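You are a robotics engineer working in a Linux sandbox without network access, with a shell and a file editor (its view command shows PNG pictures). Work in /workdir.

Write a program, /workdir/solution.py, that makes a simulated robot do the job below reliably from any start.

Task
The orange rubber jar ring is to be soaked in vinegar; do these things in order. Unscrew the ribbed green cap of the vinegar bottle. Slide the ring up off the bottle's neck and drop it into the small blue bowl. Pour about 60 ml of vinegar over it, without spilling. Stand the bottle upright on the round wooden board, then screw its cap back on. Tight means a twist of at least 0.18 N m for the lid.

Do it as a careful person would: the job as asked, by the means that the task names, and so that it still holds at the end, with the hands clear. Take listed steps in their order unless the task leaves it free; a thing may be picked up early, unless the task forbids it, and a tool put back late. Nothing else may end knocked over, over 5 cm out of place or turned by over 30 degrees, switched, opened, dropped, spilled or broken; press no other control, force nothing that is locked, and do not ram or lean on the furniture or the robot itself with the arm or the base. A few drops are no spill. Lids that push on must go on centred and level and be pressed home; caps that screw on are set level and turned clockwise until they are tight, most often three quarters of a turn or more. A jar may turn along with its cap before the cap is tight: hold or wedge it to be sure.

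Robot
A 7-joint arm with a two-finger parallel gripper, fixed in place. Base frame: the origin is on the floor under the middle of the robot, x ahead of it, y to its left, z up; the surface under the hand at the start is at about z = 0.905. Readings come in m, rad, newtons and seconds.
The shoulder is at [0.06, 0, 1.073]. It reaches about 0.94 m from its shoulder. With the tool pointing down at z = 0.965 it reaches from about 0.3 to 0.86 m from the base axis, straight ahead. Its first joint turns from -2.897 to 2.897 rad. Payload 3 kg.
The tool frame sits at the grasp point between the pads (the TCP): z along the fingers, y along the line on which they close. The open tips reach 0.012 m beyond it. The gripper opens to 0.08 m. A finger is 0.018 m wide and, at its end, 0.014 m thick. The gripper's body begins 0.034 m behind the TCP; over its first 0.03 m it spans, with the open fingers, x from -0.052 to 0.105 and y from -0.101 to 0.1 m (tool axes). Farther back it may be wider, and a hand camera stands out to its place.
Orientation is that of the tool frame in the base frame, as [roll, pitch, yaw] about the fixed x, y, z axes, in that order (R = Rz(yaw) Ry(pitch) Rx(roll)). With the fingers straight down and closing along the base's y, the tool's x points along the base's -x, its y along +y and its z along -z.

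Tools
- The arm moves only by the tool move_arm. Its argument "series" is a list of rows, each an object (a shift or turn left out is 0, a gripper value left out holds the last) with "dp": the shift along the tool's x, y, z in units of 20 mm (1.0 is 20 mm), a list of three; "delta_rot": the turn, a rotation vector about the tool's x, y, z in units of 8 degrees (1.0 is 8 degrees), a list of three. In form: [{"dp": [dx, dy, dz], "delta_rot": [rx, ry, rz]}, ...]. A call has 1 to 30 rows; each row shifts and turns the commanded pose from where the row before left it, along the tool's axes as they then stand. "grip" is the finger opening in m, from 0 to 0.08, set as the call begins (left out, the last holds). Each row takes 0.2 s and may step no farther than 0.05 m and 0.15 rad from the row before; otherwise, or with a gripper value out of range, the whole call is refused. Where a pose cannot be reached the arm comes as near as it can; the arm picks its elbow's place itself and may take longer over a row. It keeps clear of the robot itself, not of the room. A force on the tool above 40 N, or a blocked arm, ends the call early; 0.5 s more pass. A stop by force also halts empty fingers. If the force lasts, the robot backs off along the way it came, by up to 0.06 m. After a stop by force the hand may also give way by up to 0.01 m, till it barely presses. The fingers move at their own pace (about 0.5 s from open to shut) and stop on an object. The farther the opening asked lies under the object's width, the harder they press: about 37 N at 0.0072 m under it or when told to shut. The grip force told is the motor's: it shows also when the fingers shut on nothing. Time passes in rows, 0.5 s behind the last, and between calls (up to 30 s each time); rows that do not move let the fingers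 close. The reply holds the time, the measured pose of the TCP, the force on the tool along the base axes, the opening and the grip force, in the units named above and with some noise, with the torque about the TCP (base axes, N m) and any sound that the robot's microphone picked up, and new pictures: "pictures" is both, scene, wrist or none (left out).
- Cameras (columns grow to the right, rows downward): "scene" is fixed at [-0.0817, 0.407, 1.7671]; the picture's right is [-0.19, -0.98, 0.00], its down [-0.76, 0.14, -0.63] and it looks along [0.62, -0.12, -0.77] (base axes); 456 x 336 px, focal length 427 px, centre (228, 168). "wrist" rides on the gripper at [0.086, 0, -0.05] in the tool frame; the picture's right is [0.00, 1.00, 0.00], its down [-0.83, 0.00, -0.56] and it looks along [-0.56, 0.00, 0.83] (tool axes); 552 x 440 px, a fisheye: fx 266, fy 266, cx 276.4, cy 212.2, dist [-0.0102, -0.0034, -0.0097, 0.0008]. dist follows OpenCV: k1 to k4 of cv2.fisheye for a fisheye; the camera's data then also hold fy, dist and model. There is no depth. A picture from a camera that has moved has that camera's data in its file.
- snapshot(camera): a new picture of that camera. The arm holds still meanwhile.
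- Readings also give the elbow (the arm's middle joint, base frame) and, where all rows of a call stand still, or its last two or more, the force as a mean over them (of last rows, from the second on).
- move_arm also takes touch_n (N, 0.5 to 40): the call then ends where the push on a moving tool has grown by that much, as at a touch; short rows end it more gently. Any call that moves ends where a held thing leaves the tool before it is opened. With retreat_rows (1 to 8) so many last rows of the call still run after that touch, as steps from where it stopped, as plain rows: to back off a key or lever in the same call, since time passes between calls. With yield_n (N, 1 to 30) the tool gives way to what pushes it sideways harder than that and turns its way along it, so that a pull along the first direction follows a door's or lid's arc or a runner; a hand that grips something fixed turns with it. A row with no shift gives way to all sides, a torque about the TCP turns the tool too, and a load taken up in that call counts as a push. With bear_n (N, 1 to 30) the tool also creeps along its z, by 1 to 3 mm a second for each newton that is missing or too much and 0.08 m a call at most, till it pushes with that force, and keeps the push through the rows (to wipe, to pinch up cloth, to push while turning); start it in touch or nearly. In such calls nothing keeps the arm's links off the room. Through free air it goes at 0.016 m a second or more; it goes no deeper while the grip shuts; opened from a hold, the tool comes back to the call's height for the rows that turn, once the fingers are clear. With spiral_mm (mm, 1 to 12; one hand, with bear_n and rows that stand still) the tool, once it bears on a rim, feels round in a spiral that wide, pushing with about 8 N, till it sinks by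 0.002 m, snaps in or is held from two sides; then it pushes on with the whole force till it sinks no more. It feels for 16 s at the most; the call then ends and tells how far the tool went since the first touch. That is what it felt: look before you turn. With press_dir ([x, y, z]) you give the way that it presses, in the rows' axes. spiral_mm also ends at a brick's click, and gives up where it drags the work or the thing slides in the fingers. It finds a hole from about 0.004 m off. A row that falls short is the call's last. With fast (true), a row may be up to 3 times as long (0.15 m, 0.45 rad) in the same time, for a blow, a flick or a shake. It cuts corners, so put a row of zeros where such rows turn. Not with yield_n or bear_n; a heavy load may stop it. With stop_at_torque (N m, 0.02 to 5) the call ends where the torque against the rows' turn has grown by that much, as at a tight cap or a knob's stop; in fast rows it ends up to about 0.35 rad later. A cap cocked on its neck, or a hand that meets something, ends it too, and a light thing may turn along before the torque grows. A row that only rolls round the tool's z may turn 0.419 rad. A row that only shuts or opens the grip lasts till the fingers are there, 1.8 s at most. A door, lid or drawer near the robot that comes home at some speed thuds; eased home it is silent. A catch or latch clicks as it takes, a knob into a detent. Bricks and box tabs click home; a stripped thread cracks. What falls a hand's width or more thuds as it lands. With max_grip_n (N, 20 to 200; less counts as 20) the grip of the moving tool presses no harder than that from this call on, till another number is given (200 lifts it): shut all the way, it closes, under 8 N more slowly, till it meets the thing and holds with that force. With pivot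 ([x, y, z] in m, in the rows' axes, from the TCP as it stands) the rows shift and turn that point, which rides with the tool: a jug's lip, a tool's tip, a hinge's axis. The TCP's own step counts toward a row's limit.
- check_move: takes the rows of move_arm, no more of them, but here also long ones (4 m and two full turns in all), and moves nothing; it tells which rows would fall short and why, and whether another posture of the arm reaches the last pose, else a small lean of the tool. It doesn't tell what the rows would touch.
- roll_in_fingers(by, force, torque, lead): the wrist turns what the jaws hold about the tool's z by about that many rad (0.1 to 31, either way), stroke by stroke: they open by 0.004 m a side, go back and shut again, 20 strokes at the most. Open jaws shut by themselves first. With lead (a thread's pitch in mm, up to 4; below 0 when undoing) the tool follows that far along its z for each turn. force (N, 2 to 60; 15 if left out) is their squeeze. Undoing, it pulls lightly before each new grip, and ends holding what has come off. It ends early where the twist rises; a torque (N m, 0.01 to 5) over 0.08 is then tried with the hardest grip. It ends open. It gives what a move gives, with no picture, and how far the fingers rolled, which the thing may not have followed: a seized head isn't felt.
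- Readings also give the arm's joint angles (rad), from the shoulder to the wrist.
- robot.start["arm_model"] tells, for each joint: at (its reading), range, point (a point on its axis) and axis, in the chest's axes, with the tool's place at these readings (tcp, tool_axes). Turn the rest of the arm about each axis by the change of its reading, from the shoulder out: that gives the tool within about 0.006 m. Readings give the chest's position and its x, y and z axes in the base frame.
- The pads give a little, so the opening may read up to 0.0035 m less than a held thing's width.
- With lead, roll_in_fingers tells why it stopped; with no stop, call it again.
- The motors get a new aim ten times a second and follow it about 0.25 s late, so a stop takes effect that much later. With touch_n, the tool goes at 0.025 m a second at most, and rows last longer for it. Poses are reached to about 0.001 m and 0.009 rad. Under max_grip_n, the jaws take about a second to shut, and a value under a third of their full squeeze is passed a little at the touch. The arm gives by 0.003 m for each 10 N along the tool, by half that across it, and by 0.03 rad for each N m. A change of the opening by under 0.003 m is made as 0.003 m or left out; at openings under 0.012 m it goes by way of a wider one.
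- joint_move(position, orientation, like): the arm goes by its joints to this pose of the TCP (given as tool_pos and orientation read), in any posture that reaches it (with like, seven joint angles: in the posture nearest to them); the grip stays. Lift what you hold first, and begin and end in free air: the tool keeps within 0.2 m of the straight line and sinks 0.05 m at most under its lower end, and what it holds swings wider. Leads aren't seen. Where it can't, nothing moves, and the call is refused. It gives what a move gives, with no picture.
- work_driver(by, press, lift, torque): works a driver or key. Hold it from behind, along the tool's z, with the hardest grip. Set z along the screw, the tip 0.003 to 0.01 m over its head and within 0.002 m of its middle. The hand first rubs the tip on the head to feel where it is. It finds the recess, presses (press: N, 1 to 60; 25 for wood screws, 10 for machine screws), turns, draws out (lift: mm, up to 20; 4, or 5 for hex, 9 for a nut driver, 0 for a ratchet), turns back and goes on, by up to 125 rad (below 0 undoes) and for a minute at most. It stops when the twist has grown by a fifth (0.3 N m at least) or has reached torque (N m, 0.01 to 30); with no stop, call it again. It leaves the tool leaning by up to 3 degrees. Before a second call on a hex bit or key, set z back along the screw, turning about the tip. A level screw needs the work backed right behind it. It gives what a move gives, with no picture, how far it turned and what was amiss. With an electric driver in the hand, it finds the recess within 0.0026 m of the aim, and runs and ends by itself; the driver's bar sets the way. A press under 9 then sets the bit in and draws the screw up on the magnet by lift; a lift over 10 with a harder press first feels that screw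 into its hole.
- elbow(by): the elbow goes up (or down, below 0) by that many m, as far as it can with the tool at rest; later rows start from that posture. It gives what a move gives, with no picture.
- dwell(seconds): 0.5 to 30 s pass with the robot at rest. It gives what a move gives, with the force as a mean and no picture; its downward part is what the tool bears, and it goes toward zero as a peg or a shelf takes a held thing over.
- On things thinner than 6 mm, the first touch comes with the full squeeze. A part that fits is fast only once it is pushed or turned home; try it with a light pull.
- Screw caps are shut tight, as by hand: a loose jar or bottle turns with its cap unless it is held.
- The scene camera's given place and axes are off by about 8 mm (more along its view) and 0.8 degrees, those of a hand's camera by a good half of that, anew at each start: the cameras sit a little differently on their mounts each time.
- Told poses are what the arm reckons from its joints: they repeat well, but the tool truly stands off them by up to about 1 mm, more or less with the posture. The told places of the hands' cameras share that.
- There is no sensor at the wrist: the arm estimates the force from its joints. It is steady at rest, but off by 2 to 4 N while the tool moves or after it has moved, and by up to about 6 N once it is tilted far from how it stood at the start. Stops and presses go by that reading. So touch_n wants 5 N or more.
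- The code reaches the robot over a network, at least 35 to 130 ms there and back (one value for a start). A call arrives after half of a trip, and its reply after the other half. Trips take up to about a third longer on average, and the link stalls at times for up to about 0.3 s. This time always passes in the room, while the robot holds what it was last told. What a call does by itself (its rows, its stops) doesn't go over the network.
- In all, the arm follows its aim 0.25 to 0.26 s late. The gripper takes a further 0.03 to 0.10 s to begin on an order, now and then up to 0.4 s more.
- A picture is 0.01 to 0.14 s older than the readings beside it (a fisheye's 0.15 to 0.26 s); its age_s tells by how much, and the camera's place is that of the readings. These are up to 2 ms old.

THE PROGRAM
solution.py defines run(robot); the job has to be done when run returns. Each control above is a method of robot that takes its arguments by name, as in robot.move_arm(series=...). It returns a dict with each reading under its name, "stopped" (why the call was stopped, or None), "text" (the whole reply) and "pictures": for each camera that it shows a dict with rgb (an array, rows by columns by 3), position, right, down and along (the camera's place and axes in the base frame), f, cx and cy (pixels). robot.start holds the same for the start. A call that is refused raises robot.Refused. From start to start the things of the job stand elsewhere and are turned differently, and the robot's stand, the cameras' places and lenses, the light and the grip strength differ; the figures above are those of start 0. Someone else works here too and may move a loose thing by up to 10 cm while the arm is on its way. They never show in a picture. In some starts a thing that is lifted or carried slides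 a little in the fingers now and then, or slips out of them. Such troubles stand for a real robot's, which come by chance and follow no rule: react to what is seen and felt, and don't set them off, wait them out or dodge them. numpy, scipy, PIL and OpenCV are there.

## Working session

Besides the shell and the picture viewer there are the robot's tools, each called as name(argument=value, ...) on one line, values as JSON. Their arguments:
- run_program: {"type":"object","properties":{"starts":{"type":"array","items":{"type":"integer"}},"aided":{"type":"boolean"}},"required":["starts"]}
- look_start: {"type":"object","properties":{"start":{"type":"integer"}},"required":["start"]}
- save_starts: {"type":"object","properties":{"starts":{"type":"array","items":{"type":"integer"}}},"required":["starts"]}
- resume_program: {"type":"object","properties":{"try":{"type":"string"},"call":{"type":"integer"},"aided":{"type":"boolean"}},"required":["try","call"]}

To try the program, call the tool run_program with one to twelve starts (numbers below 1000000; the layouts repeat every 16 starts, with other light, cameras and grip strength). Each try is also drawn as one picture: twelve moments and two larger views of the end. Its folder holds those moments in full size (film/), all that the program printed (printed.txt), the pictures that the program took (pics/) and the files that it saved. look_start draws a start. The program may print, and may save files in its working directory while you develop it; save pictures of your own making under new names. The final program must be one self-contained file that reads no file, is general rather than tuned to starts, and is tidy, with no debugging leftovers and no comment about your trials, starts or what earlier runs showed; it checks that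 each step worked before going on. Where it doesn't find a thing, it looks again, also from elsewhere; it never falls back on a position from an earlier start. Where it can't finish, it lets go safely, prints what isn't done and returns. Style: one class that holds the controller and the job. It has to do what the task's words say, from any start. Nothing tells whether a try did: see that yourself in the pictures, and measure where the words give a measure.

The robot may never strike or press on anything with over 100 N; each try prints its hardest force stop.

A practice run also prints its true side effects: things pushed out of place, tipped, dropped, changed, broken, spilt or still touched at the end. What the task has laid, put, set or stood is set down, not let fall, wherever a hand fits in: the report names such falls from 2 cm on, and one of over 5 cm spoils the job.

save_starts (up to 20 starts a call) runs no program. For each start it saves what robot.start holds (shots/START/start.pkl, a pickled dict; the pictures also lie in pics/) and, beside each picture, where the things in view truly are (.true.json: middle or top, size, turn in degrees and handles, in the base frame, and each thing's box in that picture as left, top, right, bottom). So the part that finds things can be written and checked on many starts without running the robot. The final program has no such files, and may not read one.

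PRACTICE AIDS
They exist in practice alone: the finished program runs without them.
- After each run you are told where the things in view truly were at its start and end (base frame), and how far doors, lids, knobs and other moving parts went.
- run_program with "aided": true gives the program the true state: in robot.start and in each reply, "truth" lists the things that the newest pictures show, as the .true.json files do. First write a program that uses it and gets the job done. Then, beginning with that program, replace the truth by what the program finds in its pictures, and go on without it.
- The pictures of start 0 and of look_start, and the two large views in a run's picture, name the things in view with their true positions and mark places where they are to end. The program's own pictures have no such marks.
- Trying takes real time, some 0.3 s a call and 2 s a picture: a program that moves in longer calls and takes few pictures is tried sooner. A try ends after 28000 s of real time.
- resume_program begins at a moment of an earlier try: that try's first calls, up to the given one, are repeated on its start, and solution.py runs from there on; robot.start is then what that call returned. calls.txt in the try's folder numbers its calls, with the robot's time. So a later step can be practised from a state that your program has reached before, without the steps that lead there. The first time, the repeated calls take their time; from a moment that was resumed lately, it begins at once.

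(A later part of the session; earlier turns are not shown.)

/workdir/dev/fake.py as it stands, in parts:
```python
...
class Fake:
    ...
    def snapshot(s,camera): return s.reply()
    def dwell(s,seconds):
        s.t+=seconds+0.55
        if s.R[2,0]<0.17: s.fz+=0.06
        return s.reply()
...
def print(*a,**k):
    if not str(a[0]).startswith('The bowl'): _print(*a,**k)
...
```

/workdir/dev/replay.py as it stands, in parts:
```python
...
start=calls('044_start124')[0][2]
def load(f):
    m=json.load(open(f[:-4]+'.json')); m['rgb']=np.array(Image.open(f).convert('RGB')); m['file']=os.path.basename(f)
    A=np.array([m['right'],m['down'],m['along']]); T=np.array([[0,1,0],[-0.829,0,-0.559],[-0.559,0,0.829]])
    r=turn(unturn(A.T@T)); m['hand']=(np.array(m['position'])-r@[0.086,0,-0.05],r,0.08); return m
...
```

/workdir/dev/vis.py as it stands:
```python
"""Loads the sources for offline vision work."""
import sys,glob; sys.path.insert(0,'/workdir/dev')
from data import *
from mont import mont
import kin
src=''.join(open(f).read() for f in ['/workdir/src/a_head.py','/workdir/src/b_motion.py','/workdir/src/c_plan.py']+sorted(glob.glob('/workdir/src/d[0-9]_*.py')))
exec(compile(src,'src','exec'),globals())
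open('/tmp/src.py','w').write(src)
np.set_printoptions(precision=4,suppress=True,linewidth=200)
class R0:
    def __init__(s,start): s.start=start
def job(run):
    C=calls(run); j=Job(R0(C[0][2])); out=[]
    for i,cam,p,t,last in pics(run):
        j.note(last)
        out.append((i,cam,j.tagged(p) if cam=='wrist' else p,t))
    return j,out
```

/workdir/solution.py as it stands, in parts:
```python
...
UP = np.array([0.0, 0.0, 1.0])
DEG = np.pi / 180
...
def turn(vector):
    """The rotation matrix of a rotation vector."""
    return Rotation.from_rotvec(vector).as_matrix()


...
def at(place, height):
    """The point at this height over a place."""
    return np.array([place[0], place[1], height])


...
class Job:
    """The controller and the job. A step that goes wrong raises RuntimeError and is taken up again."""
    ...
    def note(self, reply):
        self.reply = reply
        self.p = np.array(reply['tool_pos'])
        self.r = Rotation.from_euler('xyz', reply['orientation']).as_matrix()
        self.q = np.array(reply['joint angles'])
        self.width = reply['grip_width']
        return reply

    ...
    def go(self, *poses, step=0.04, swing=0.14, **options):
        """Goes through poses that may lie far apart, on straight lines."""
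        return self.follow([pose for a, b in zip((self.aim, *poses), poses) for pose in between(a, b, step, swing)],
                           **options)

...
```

View /tmp/m.png

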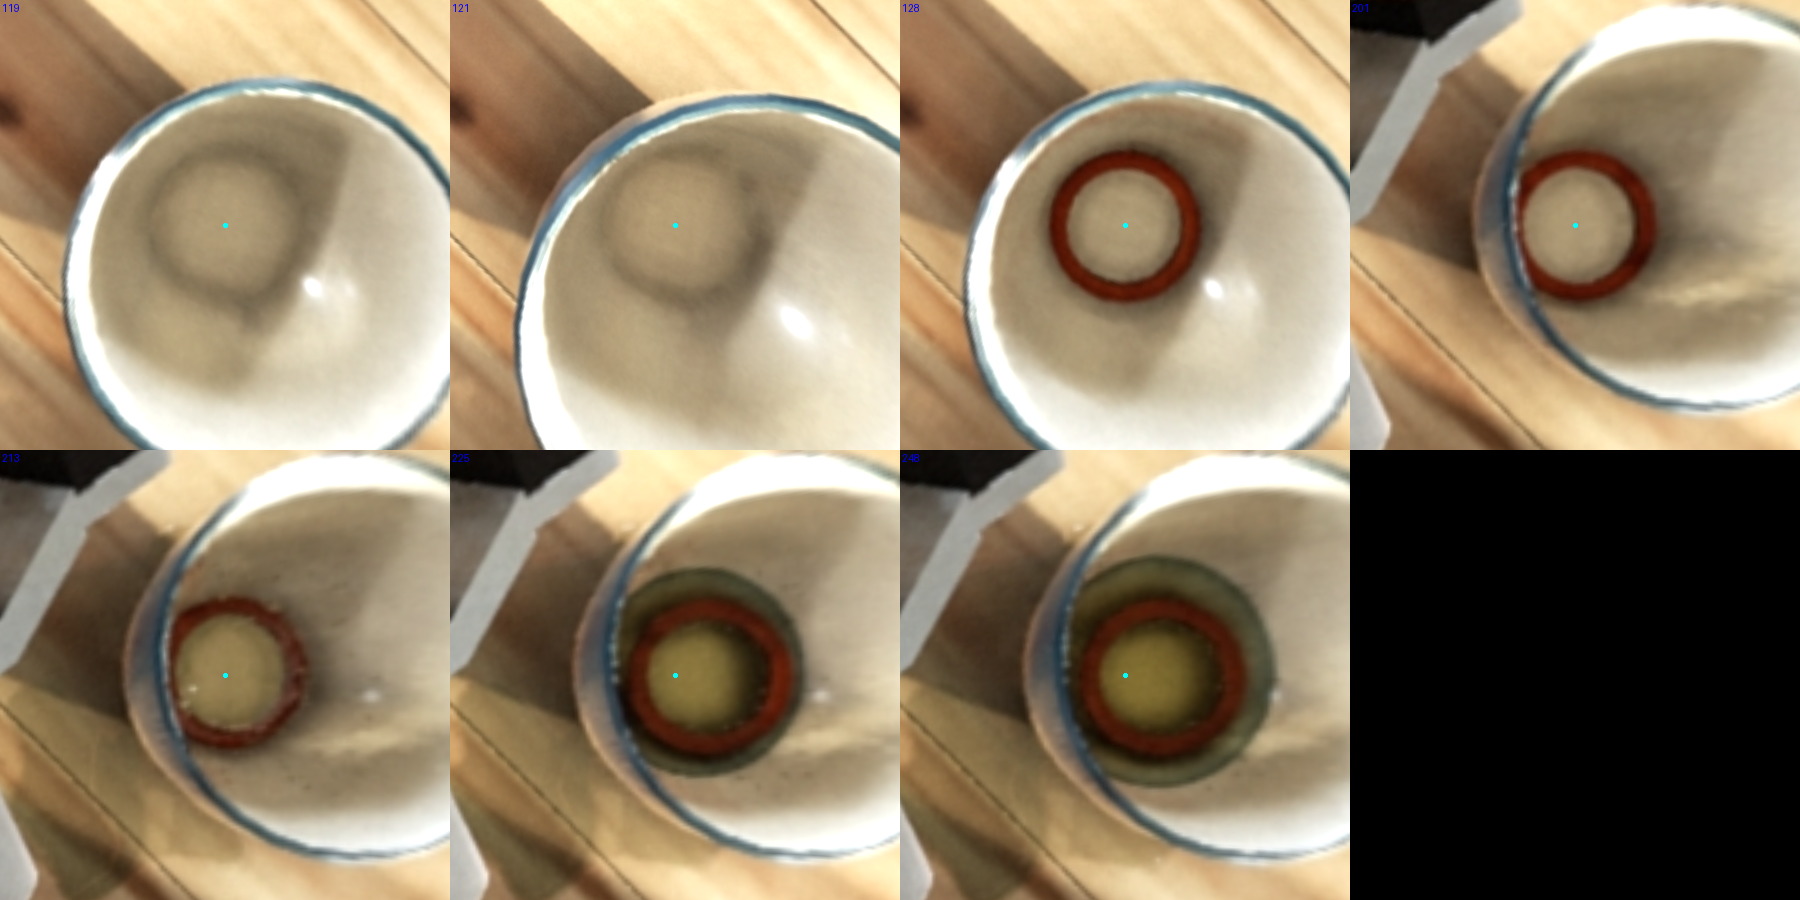

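```bash
cd /workdir && ls -d runs/058* && diff runs/058*/solution.py old/final_057.py | head -60; grep -nE '^(GRASP_H|GRASP_BACK|READY_TIP|LAST_TIP|BOTTLE_|CAP_SEAT|RING_|BOWL|FILLS|LEVELS|MOUTH|LIP)' src/a_head.py; sed -n '196,216p' runs/057_start494/calls.txt; cat dev/slide_part.py; ls runs/058*/pics | head -40
```

```text
runs/058_start494
0a1,1451
> """Soaks a jar ring in vinegar.
> 
> The robot unscrews the bottle's cap, slides the ring off the neck into the bowl, pours 60 ml over it,
> stands the bottle on the board and screws the cap back on. Lengths are in metres, angles in radians.
> """
> import itertools
> 
> import cv2
> import numpy as np
> from scipy.optimize import least_squares
> from scipy.spatial import cKDTree
> from scipy.spatial.transform import Rotation
> 
> UP = np.array([0.0, 0.0, 1.0])
> DEG = np.pi / 180
> OUTWARD = np.array([[np.cos(k * 5 * DEG), np.sin(k * 5 * DEG), 0.0] for k in range(72)])
> 
> # The things of the job. Heights count from what the thing stands on.
> TABLE_GUESS = 0.905
> BOTTLE_R, SHOULDER_H = 0.033, 0.175
> BAND_R, BAND_SEAT = 0.0152, 0.216       # the green band that stays on the neck
> CAP_R, CAP_H, CAP_SEAT = 0.016, 0.018, 0.218
> RING_R, RING_HOLE_R, RING_SEAT = 0.030, 0.023, 0.1725
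> BOWL_R, BOWL_H = 0.065, 0.066
> BOARD_R, BOARD_H = 0.075, 0.014
> 
> # Vinegar in the bottle: its level, the inner radius there, its amount in ml, and the tilt at which it begins to run.
> LEVELS = np.array([(0.025, 0.0305, 63, 95.0), (0.06, 0.0305, 165, 90.3), (0.1, 0.0305, 282, 85.1),
>                    (0.13, 0.0305, 369, 80.8), (0.14, 0.028, 395, 79.4), (0.15, 0.0255, 417, 77.7),
>                    (0.16, 0.0224, 435, 75.9), (0.17, 0.0193, 449, 74.1), (0.19, 0.013, 466, 70.7)]).T
> LEVELS[3] *= DEG
> 
> # Vinegar in the bowl: its amount in ml, the radius and height of its edge, and how much it yellows the bowl's floor.
> FILLS = np.array([(0, 0.0, 0.009, 0.0), (3, 0.026, 0.012, 0.06), (15, 0.0345, 0.0166, 0.19),
>                   (35, 0.0404, 0.0212, 0.305), (58, 0.0441, 0.0255, 0.42), (74, 0.0464, 0.0281, 0.5),
>                   (98, 0.049, 0.0315, 0.59), (141, 0.0518, 0.0371, 0.75)]).T
> 
> # The hand as spheres in the tool frame: x, y, z, radius.
> FINGER_SPHERES = [(0, y, z, 0.012) for y in (-0.047, 0.047) for z in (0.0, -0.02)]
> HAND_SPHERES = [(0, y, -0.068, 0.035) for y in (-0.068, -0.025, 0.025, 0.068)] + [
>     (0.045, 0, -0.07, 0.033), (0.083, 0, -0.062, 0.027), (0, 0, -0.13, 0.055), (0, 0, -0.19, 0.055),
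>     (0, 0, -0.25, 0.055)]
> 
> # Round parts: the tint that shows them, the slope of a faint edge, and whether the tint rises outward at each radius.
> GREEN, BLUE, LIGHT, ORANGE = range(4)
> CIRCLES = {
>     'ring': (ORANGE, 25.0, {RING_R: -1, RING_HOLE_R: 1}),
>     'bowl': (BLUE, 12.0, {BOWL_R + 0.001: -1}),
>     'board': (LIGHT, 10.0, {BOARD_R: -1}),
> }
> 
> ENOUGH = {'cap': 0.5, 'ring': 0.35, 'band': 0.48, 'bowl': 0.42, 'board': 0.48}   # the least fit that counts as seen
> MOVED = 0.016           # a thing seen this far from its place counts as moved
> 
> GRASP_H = 0.115         # where the fingers take the bottle's body
> GRASP_BACK = 0.003      # how far short of the bottle's axis they stay
> BY_FACES = np.array([0.0, 0.0, 0.033])      # the ring's middle in the tool frame, its wall held from the side
> BY_EDGES = np.array([0.0, 0.0265, 0.0105])  # the same, its wall held from above
> THREAD_RISE = 0.003     # how far the cap rises on its thread
20:BOTTLE_R, SHOULDER_H = 0.033, 0.175
23:RING_R, RING_HOLE_R, RING_SEAT = 0.030, 0.023, 0.1725
24:BOWL_R, BOWL_H = 0.065, 0.066
28:LEVELS = np.array([(0.025, 0.0305, 63, 95.0), (0.06, 0.0305, 165, 90.3), (0.1, 0.0305, 282, 85.1),
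31:LEVELS[3] *= DEG
34:FILLS = np.array([(0, 0.0, 0.009, 0.0), (3, 0.026, 0.012, 0.06), (15, 0.0345, 0.0166, 0.19),
55:GRASP_H = 0.115         # where the fingers take the bottle's body
56:GRASP_BACK = 0.003      # how far short of the bottle's axis they stay
66:READY_TIP, LAST_TIP = 60 * DEG, LEVELS[3, 0]    # the bottle's tilt before anything runs, and the most it gets
196 292.1 s move_arm
197 292.9 s move_arm
198 302.4 s dwell
199 303.8 s move_arm
200 306.7 s move_arm
201 307.6 s move_arm
202 309.0 s move_arm
203 310.0 s move_arm
204 311.6 s move_arm
205 313.8 s move_arm
206 313.8 s snapshot
207 315.1 s move_arm
208 315.8 s move_arm
209 325.4 s dwell
210 326.7 s move_arm
211 328.9 s move_arm
212 329.8 s move_arm
213 331.2 s move_arm
214 332.2 s move_arm
215 333.7 s joint_move
216 335.4 s joint_move
    def on_bottle(self, picture, heights, radii, angles):
        """The tints at points of the held bottle, angle 0 being its far side, and which of them are seen."""
        points = np.dstack([heights - GRASP_H, radii * np.sin(angles), GRASP_BACK + radii * np.cos(angles)])
        return self.sample(picture, self.p + points @ self.r.T, self.tints(picture))

    def slide(self, picture):
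        """How far the upright bottle has slid down in the fingers: the band on its neck then comes into view."""
        slides = np.arange(-0.004, 0.03, 0.0005)
        heights, angles = np.meshgrid(BAND_SEAT - 0.002 - slides, np.radians(range(130, 231, 5)))
        tints, seen = self.on_bottle(picture, heights, BAND_R, angles)
        green = ramp(tints[..., GREEN], 0.2, 0.45) * seen
        score = (shifted(green, -1) - np.maximum(shifted(green, 1), shifted(green, 5))).mean(0)
        self.log('slide', peak(slides, score, 0.002) * 1000, score.max())
        return peak(slides, score, 0.002) if score.max() > 0.4 else 0.0

210_scene.json
210_scene.png
211_wrist.json
211_wrist.png
213_scene.json
213_scene.png
215_scene.json
215_scene.png
216_wrist.json
216_wrist.png
218_scene.json
218_scene.png
220_scene.json
220_scene.png
221_wrist.json
221_wrist.png
223_scene.json
223_scene.png
225_scene.json
225_scene.png
226_wrist.json
226_wrist.png
228_scene.json
228_scene.png
230_scene.json
230_scene.png
231_wrist.json
231_wrist.png
233_scene.json
233_scene.png
235_scene.json
235_scene.png
236_wrist.json
236_wrist.png
238_scene.json
238_scene.png
```

```bash
cd /workdir && tail -25 runs/058_start494/solution.py; head -5 runs/058_start494/calls.txt; cat runs/058_start494/printed.txt | head; sed -n '170,200p' runs/057_start494/calls.txt | tr '\n' '|'; sed -n '56,80p' src/a_head.py; cat src/b_motion.py | head -120
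```

```text
def run(robot):
    for k in range(12):
        robot.snapshot(camera='scene')
        if k % 2 == 0:
            robot.snapshot(camera='wrist')
        r = robot.dwell(seconds=0.5)
        print(r['clock'], r['grip_width'], r['grasp_force'], r['text'][-120:].replace('\n', ' ') if 'sound' in r['text'] else '')
1 4.8 s joint_move
2 5.8 s move_arm
3 8.7 s joint_move
4 9.6 s move_arm
5 12.7 s joint_move
250.2 0.0635 37.5 
251.3 0.0635 37.8 
252.4 0.0635 37.6 
253.5 0.0635 37.8 
254.7 0.0635 37.9 
255.8 0.0635 38.0 
256.9 0.0635 38.0 
258.0 0.0635 38.3 
259.1 0.0635 38.0 
260.2 0.0635 37.2 
170 242.9 s move_arm|171 244.9 s move_arm|172 247.0 s move_arm|173 247.1 s snapshot|174 248.2 s move_arm|175 249.0 s move_arm|176 258.6 s dwell|177 259.9 s move_arm|178 262.1 s move_arm|179 263.0 s move_arm|180 264.4 s move_arm|181 265.3 s move_arm|182 266.7 s move_arm|183 268.9 s move_arm|184 268.9 s snapshot|185 270.1 s move_arm|186 270.9 s move_arm|187 280.4 s dwell|188 281.9 s move_arm|189 284.1 s move_arm|190 285.0 s move_arm|191 286.4 s move_arm|192 287.3 s move_arm|193 288.8 s move_arm|194 290.9 s move_arm|195 291.0 s snapshot|196 292.1 s move_arm|197 292.9 s move_arm|198 302.4 s dwell|199 303.8 s move_arm|200 306.7 s move_arm|GRASP_BACK = 0.003      # how far short of the bottle's axis they stay
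BY_FACES = np.array([0.0, 0.0, 0.033])      # the ring's middle in the tool frame, its wall held from the side
BY_EDGES = np.array([0.0, 0.0265, 0.0105])  # the same, its wall held from above
THREAD_RISE = 0.003     # how far the cap rises on its thread
HARD, GENTLE = 33.5, 12.0   # presses on the cap in N; the hard one keeps the bottle's foot from turning
STIFFNESS = 4500.0      # N per m, no less than the arm's
LEANS = ((0, 0, 200), (10, 180, 140), (18, 180, 130), (18, 180, 100), (30, 0, 100), (38, 0, 100), (38, 0, 80),
         (45, 0, 80), (45, 0, 60), (45, 0, 45))     # ways to hold the cap: tilt, roll and stroke in degrees
LEAST_WIDTH = {'cap': 0.014, 'ring': 0.0008, 'bottle': 0.05}    # fingers that read less have lost the thing
WANTED_ML = 60.0
READY_TIP, LAST_TIP = 60 * DEG, LEVELS[3, 0]    # the bottle's tilt before anything runs, and the most it gets


def turn(vector):
    """The rotation matrix of a rotation vector."""
    return Rotation.from_rotvec(vector).as_matrix()


def unturn(matrix):
    """The rotation vector of a rotation matrix."""
    return Rotation.from_matrix(matrix).as_rotvec()


def way(heading):
    """The level unit vector with this heading."""


def cap_like(tints):
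    """How much each pixel looks like the green cap or its dark inside."""
    green, dark = tints[..., GREEN], ramp(tints[..., LIGHT], -1.5, -1.8)
    return np.maximum(ramp(green, 0.25, 0.5), ramp(green, 0.1, 0.2) * dark) * ramp(tints[..., BLUE], 0.7, 0.5)


def band_like(green, toward_eye, cell):
    """How well the near half of a thin green circle fits at each place of a level map, and what share of it shows."""
    toward_eye = toward_eye[..., :2] / (np.linalg.norm(toward_eye[..., :2], axis=2, keepdims=True) + 1e-9)
    fit = seen = 0.0
    for out in OUTWARD[::3, :2]:
        inner, line, outer = (cv2.warpAffine(green, np.column_stack([np.eye(2), -out[::-1] * r / cell]), green.shape)
                              for r in (0.0108, 0.0148, 0.0188))
        ridge, weight = line - np.maximum(inner, outer), ramp(toward_eye @ out, -0.3, 0.1) / 12
        fit, seen = fit + weight * np.nan_to_num(ramp(ridge, 0.03, 0.17)), seen + weight * np.isfinite(ridge)
    return fit, seen


class Job:
    """The controller and the job. A step that goes wrong raises RuntimeError and is taken up again."""

    def __init__(self, robot):
        self.robot = robot
        self.load_arm(robot.start)
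        self.note(robot.start)
        self.aim = (self.p, self.r)     # the pose last commanded
        self.first = self.tagged(robot.start['pictures']['wrist'])
        self.table = TABLE_GUESS
        self.mount = np.zeros(6)        # how far the wrist camera sits off its told pose
        self.scene_error = np.zeros(3)  # how far off the scene camera sees things on the table
        self.wood = {}                  # the tints of wood, for each camera
        self.place = {}                 # where the foot of each thing was last seen
        self.bare = np.empty((0, 3))    # places on the bare table
        self.tall = None                # places where other things rise high over it
        self.marks = ('cap', 'ring')    # the parts by which the bottle is known now
        self.shunned = []               # attitudes of the hand in which the present step went wrong
        self.held = None                # the name of what the hand carries
        self.lean = None                # how the hand takes the cap: tilt, roll, stroke
        self.swung = 0.0                # how much of the stroke is used up
        self.fallen = set()             # what has left the fingers and has not been seen to since
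        self.ring_at = BY_FACES         # where the held ring's middle is in the tool frame
        self.dry_tint = None            # the tint of the bowl's floor before the pour
        self.full = None                # how many ml the bottle held before the pour
        self.tip = None                 # how far the bottle has been tipped
        self.poured = 0.0               # how many ml the bowl holds

    # ------------------------------------------------------------------ moving

    def note(self, reply):
        self.reply = reply
        self.p = np.array(reply['tool_pos'])
        self.r = Rotation.from_euler('xyz', reply['orientation']).as_matrix()
        self.q = np.array(reply['joint angles'])
        self.width = reply['grip_width']
        return reply

    def check_stop(self, stop):
        """Raises where a move was cut short or has lost what the hand held."""
        name = self.held
        lost = name and ('left the tool' in stop or self.width < LEAST_WIDTH[name])
        if lost:
            self.held = None
            self.mark(name, self.p)
            self.fallen.add(name)
        if lost or stop:
            raise RuntimeError(f'the {name} left the fingers' if lost else f'the arm was stopped: {stop}')

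    def follow(self, poses, pressing=False, **options):
        """Runs the tool through these poses, a row for each, and tells whether it got to the last one.

        It may end early at a touch that was asked for, and when pressing also at the arm's own limit of force.
        """
        for first in range(0, len(poses), 30):
            rows = []
            for p, r in poses[first:first + 30]:
                rows.append({'dp': (self.aim[1].T @ (p - self.aim[0]) / 0.02).tolist(),
                             'delta_rot': (unturn(self.aim[1].T @ r) / (8 * DEG)).tolist()})
                self.aim = (p, r)
            reply = self.note(self.robot.move_arm(series=rows, **options))
            stop = reply['stopped'] or ('out of reach' if 'out of reach' in reply['text'] else '')
            if 'as much as was asked' in stop:
                self.aim = (self.p, self.aim[1])
                return False
            if pressing and 'passed its limit' in stop:
                self.aim = (self.p, self.r)
                return False
            self.check_stop(stop)
        return True

    def go(self, *poses, step=0.04, swing=0.14, **options):
        """Goes through poses that may lie far apart, on straight lines."""
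        return self.follow([pose for a, b in zip((self.aim, *poses), poses) for pose in between(a, b, step, swing)],
                           **options)

    def shift(self, vector, **options):
        return self.go((self.aim[0] + vector, self.aim[1]), **options)

    def go_exactly(self, pose):
        """Goes to a pose in free air and takes up what the arm is left short of it."""
        self.go(pose, step=0.02)
        if np.linalg.norm(self.p - pose[0]) > 0.0006:
            self.aim = (self.p, self.aim[1])
            self.go(pose, step=0.02)

    def lower(self, depth, newtons=6, step=0.0015):
        """Goes slowly down, this far at most, and tells whether it ended at a touch."""
        return not self.shift(-depth * UP, step=step, touch_n=newtons)

    def sink_to(self, pose):
        """Goes over a pose and down to it, where nothing should be in the way."""
        self.go((at(pose[0], self.aim[0][2]), pose[1]))
        if self.lower(self.aim[0][2] - pose[0][2], 8, 0.005):
            raise RuntimeError('the hand met something on its way down')

    def grip(self, opening):
        self.follow([self.aim], grip=opening)
        return self.width
```

```bash
cd /workdir && cat > /tmp/q.py <<'E'
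import sys; sys.path.insert(0,'/workdir/dev')
from replay import *
m=load('/workdir/runs/058_start494/pics/216_wrist.png'); p,r,_=m['hand']; print(p,np.degrees(np.arccos(r[2,0])), r.round(3))
b=np.array([0.5017,0.6437,0.905]); d=r[:,0]*[1,1,0]; d/=np.linalg.norm(d); print((b-p)@d,(b-p)@np.cross(UP,d))
E
cd dev && python3 /tmp/q.py; cd ..; cat > dev/exp.sh <<'E'
#!/bin/bash
# exp.sh shift_mm tip_deg
cd /workdir
sed '/^def run(robot)/,$d' old/final_059.py > solution.py
cat >> solution.py <<F
def run(robot):
    robot.start.setdefault('pictures', {})
    j = Job.__new__(Job); j.robot = robot; j.held = None
    j.note(robot.dwell(seconds=0.5)); j.aim = (j.p, j.r)
    hand, r = j.aim
    d = at(r[:, 0], 0.0); d /= np.linalg.norm(d)
    hand = hand + d * $1 / 1000
    j.go((hand, r))
    now = np.arccos(r[2, 0]); sense = np.sign(-r[2, 1])
    tip = $2 * DEG
    for extra in np.radians([-6, 0.1, 0.25, 0.4, 0.55]):
        j.go((hand, r @ turn([0, 0, sense * (tip + extra - now)])))
        if np.arccos(j.r[2, 0]) > tip - 0.15 * DEG:
            break
    print(np.degrees(np.arccos(j.r[2, 0])), j.p)
    robot.dwell(seconds=1.5); robot.snapshot(camera='wrist'); robot.dwell(seconds=7)
    j.go((hand, r))
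    robot.snapshot(camera='wrist')
F
E
```

```text
[0.4204 0.7496 1.0327] 85.49432794574622 [[ 0.586  0.046  0.809]
 [-0.807 -0.063  0.588]
 [ 0.079 -0.997  0.   ]]
0.13343848614599443 0.003598069481955415
```

```bash
cd /workdir && bash dev/exp.sh 0 85.5 && tail -22 solution.py | head -5
```

```text
                return
        print('The job is done.')


def run(robot):
```

resume_program(try="057_start494", call=173)

```text
start 494: the program ran to its end; ended at 263 s after 10 calls; force stops 0; side effects: vinegar bottle tipped; vinegar bottle is still touched; picture: runs/060_start494/film.png
truly, at the start (base frame, m): condiment bottle middle [0.514, 0.368, 1.021], turned 21.0 degrees; rubber jar seal middle [0.514, 0.368, 1.077], turned 21.0 degrees; small bowl middle [0.503, 0.643, 0.938], turned 53.0 degrees; round cheese board middle [0.679, 0.286, 0.912], turned 29.0 degrees; lid middle [0.514, 0.368, 1.132], turned 21.0 degrees
truly, at the end (base frame, m): condiment bottle middle [0.422, 0.755, 1.029], turned 97.0 degrees; small bowl middle [0.503, 0.643, 0.938], turned 53.0 degrees; round cheese board middle [0.679, 0.286, 0.912], turned 29.0 degrees; garden magazine middle [0.503, 0.964, 0.912], turned -43.0 degrees; garden magazine middle [0.516, 0.969, 0.907], turned -47.0 degrees; lid middle [0.335, 0.408, 0.914], turned 90.0 degrees
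85.76011231603192 [0.4212 0.7494 1.0318]
```

```bash
cd /workdir && bash dev/exp.sh -7 85.5
```

```text
(no output)
```

resume_program(try="057_start494", call=173)

```text
start 494: the program ran to its end; ended at 262 s after 9 calls; force stops 0; side effects: vinegar bottle tipped; vinegar bottle is still touched; picture: runs/061_start494/film.png
truly, at the start (base frame, m): condiment bottle middle [0.514, 0.368, 1.021], turned 21.0 degrees; rubber jar seal middle [0.514, 0.368, 1.077], turned 21.0 degrees; small bowl middle [0.503, 0.643, 0.938], turned 53.0 degrees; round cheese board middle [0.679, 0.286, 0.912], turned 29.0 degrees; lid middle [0.514, 0.368, 1.132], turned 21.0 degrees
truly, at the end (base frame, m): condiment bottle middle [0.417, 0.763, 1.027], turned 97.0 degrees; small bowl middle [0.503, 0.643, 0.938], turned 53.0 degrees; round cheese board middle [0.679, 0.286, 0.912], turned 29.0 degrees; garden magazine middle [0.503, 0.964, 0.912], turned -43.0 degrees; garden magazine middle [0.516, 0.969, 0.907], turned -47.0 degrees; lid middle [0.335, 0.408, 0.914], turned 90.0 degrees; napkin middle [0.213, 1.131, 0.907], its own corners [[0.213, 1.268, 0.906], [0.208, 1.263, 0.907], [0.215, 1.259, 0.908], [0.219, 1.259, 0.909]], 26% lying open
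85.53092919797959 [0.4175 0.7554 1.0309]
```

```bash
cd /workdir && bash dev/exp.sh 10 85.5
```

```text
(no output)
```

resume_program(try="057_start494", call=173)

```text
start 494: the program ran to its end; ended at 262 s after 9 calls; force stops 0; side effects: vinegar bottle tipped; vinegar bottle is still touched; picture: runs/062_start494/film.png
truly, at the start (base frame, m): condiment bottle middle [0.514, 0.368, 1.021], turned 21.0 degrees; rubber jar seal middle [0.514, 0.368, 1.077], turned 21.0 degrees; small bowl middle [0.503, 0.643, 0.938], turned 53.0 degrees; round cheese board middle [0.679, 0.286, 0.912], turned 29.0 degrees; lid middle [0.514, 0.368, 1.132], turned 21.0 degrees
truly, at the end (base frame, m): condiment bottle middle [0.428, 0.748, 1.028], turned 97.0 degrees; small bowl middle [0.503, 0.643, 0.938], turned 53.0 degrees; round cheese board middle [0.679, 0.286, 0.912], turned 29.0 degrees; garden magazine middle [0.503, 0.964, 0.912], turned -43.0 degrees; garden magazine middle [0.516, 0.969, 0.907], turned -47.0 degrees; lid middle [0.335, 0.408, 0.914], turned 90.0 degrees
85.41633763895341 [0.4271 0.7417 1.0311]
```

```bash
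cd /workdir && cp old/final_059.py solution.py && md5sum solution.py && python3 - <<'E'
from PIL import Image, ImageDraw
import glob
rows=[]
for run in ('060','061','062'):
    fs=sorted(glob.glob(f'/workdir/runs/{run}_start494/pics/*_wrist.png'))[-2:]
    rows.append([Image.open(f).convert('RGB') for f in fs])
M=Image.new('RGB',(552*3,440*2))
for i,r in enumerate(rows):
    for k,im in enumerate(r): M.paste(im,(552*i,440*k))
M.save('/tmp/m.png')
E
```

```text
e97332e4f937db271bad3493f34ea7cb  solution.py
```

View /tmp/m.png

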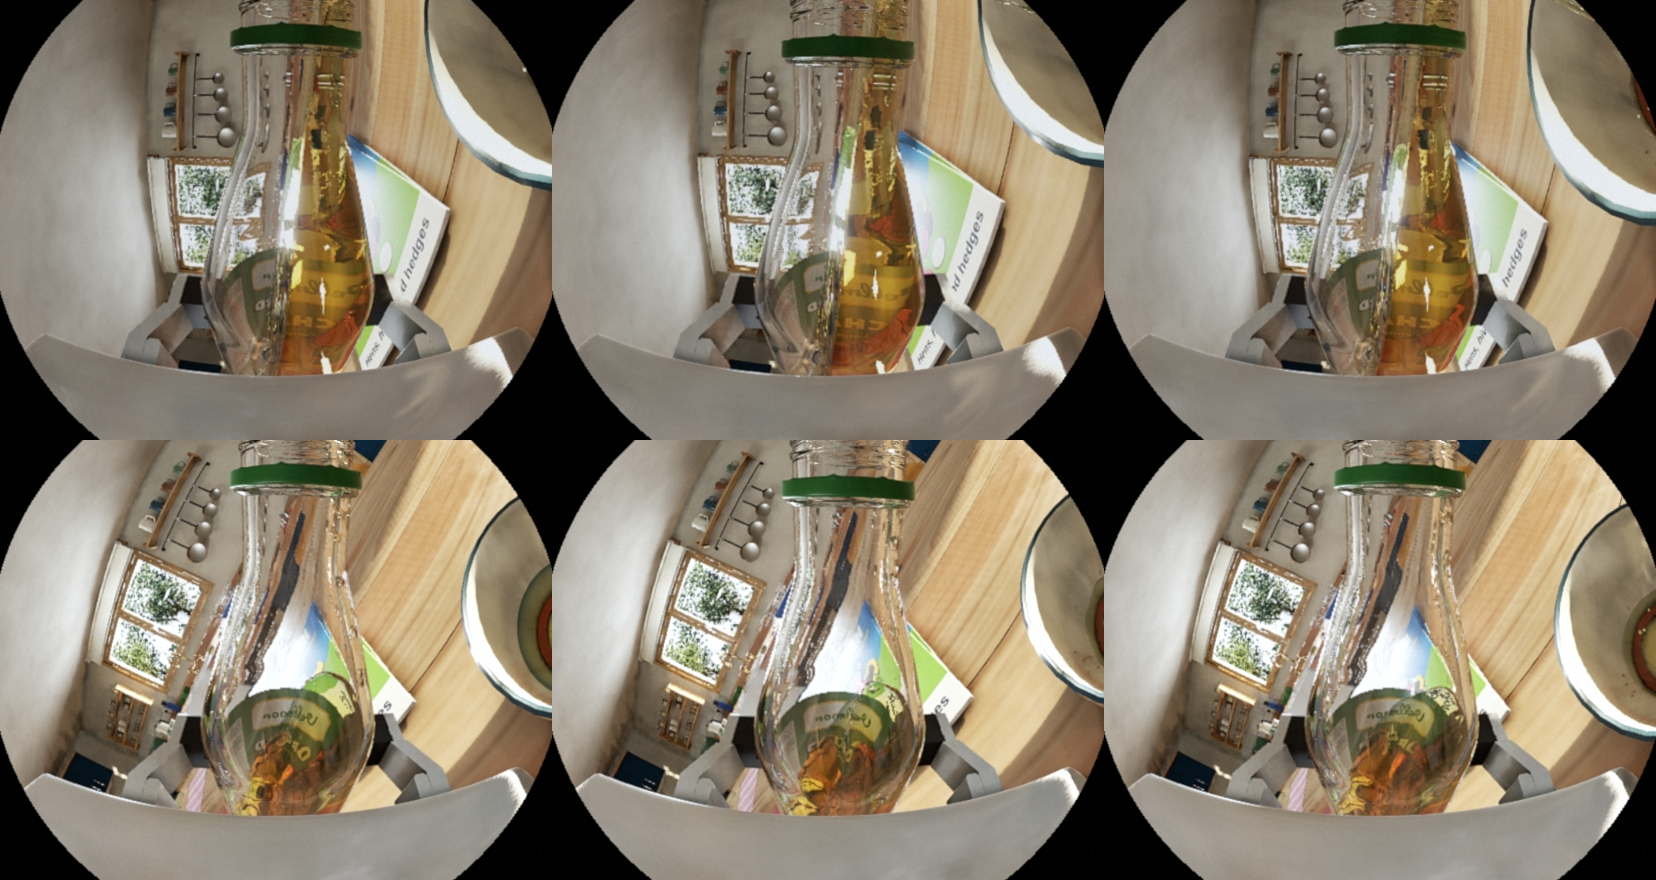

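```bash
cd /workdir && cmp solution.py runs/059_start509/solution.py && echo "same as the file run in 059" && python3 -m py_compile solution.py && grep -nE "self\.log|open\(|truth|pickle|imwrite|\.save\(|start [0-9]|trial|TODO" solution.py; grep -nE "^(class|import|from) |^def run|print\(" solution.py; tail -6 solution.py
```

```text
same as the file run in 059
6:import itertools
8:import cv2
9:import numpy as np
10:from scipy.optimize import least_squares
11:from scipy.spatial import cKDTree
12:from scipy.spatial.transform import Rotation
96:def running_tip(amount):
187:class Job:
1366:                print(f'The bowl holds about {self.poured:.0f} ml.')
1435:                print(f'Trouble: {trouble}.')
1451:                print('Not done: ' + '; '.join(words for words, _ in steps[k:]) + '.')
1453:        print('The job is done.')
1456:def run(robot):
                return
        print('The job is done.')


def run(robot):
    Job(robot).work()
```

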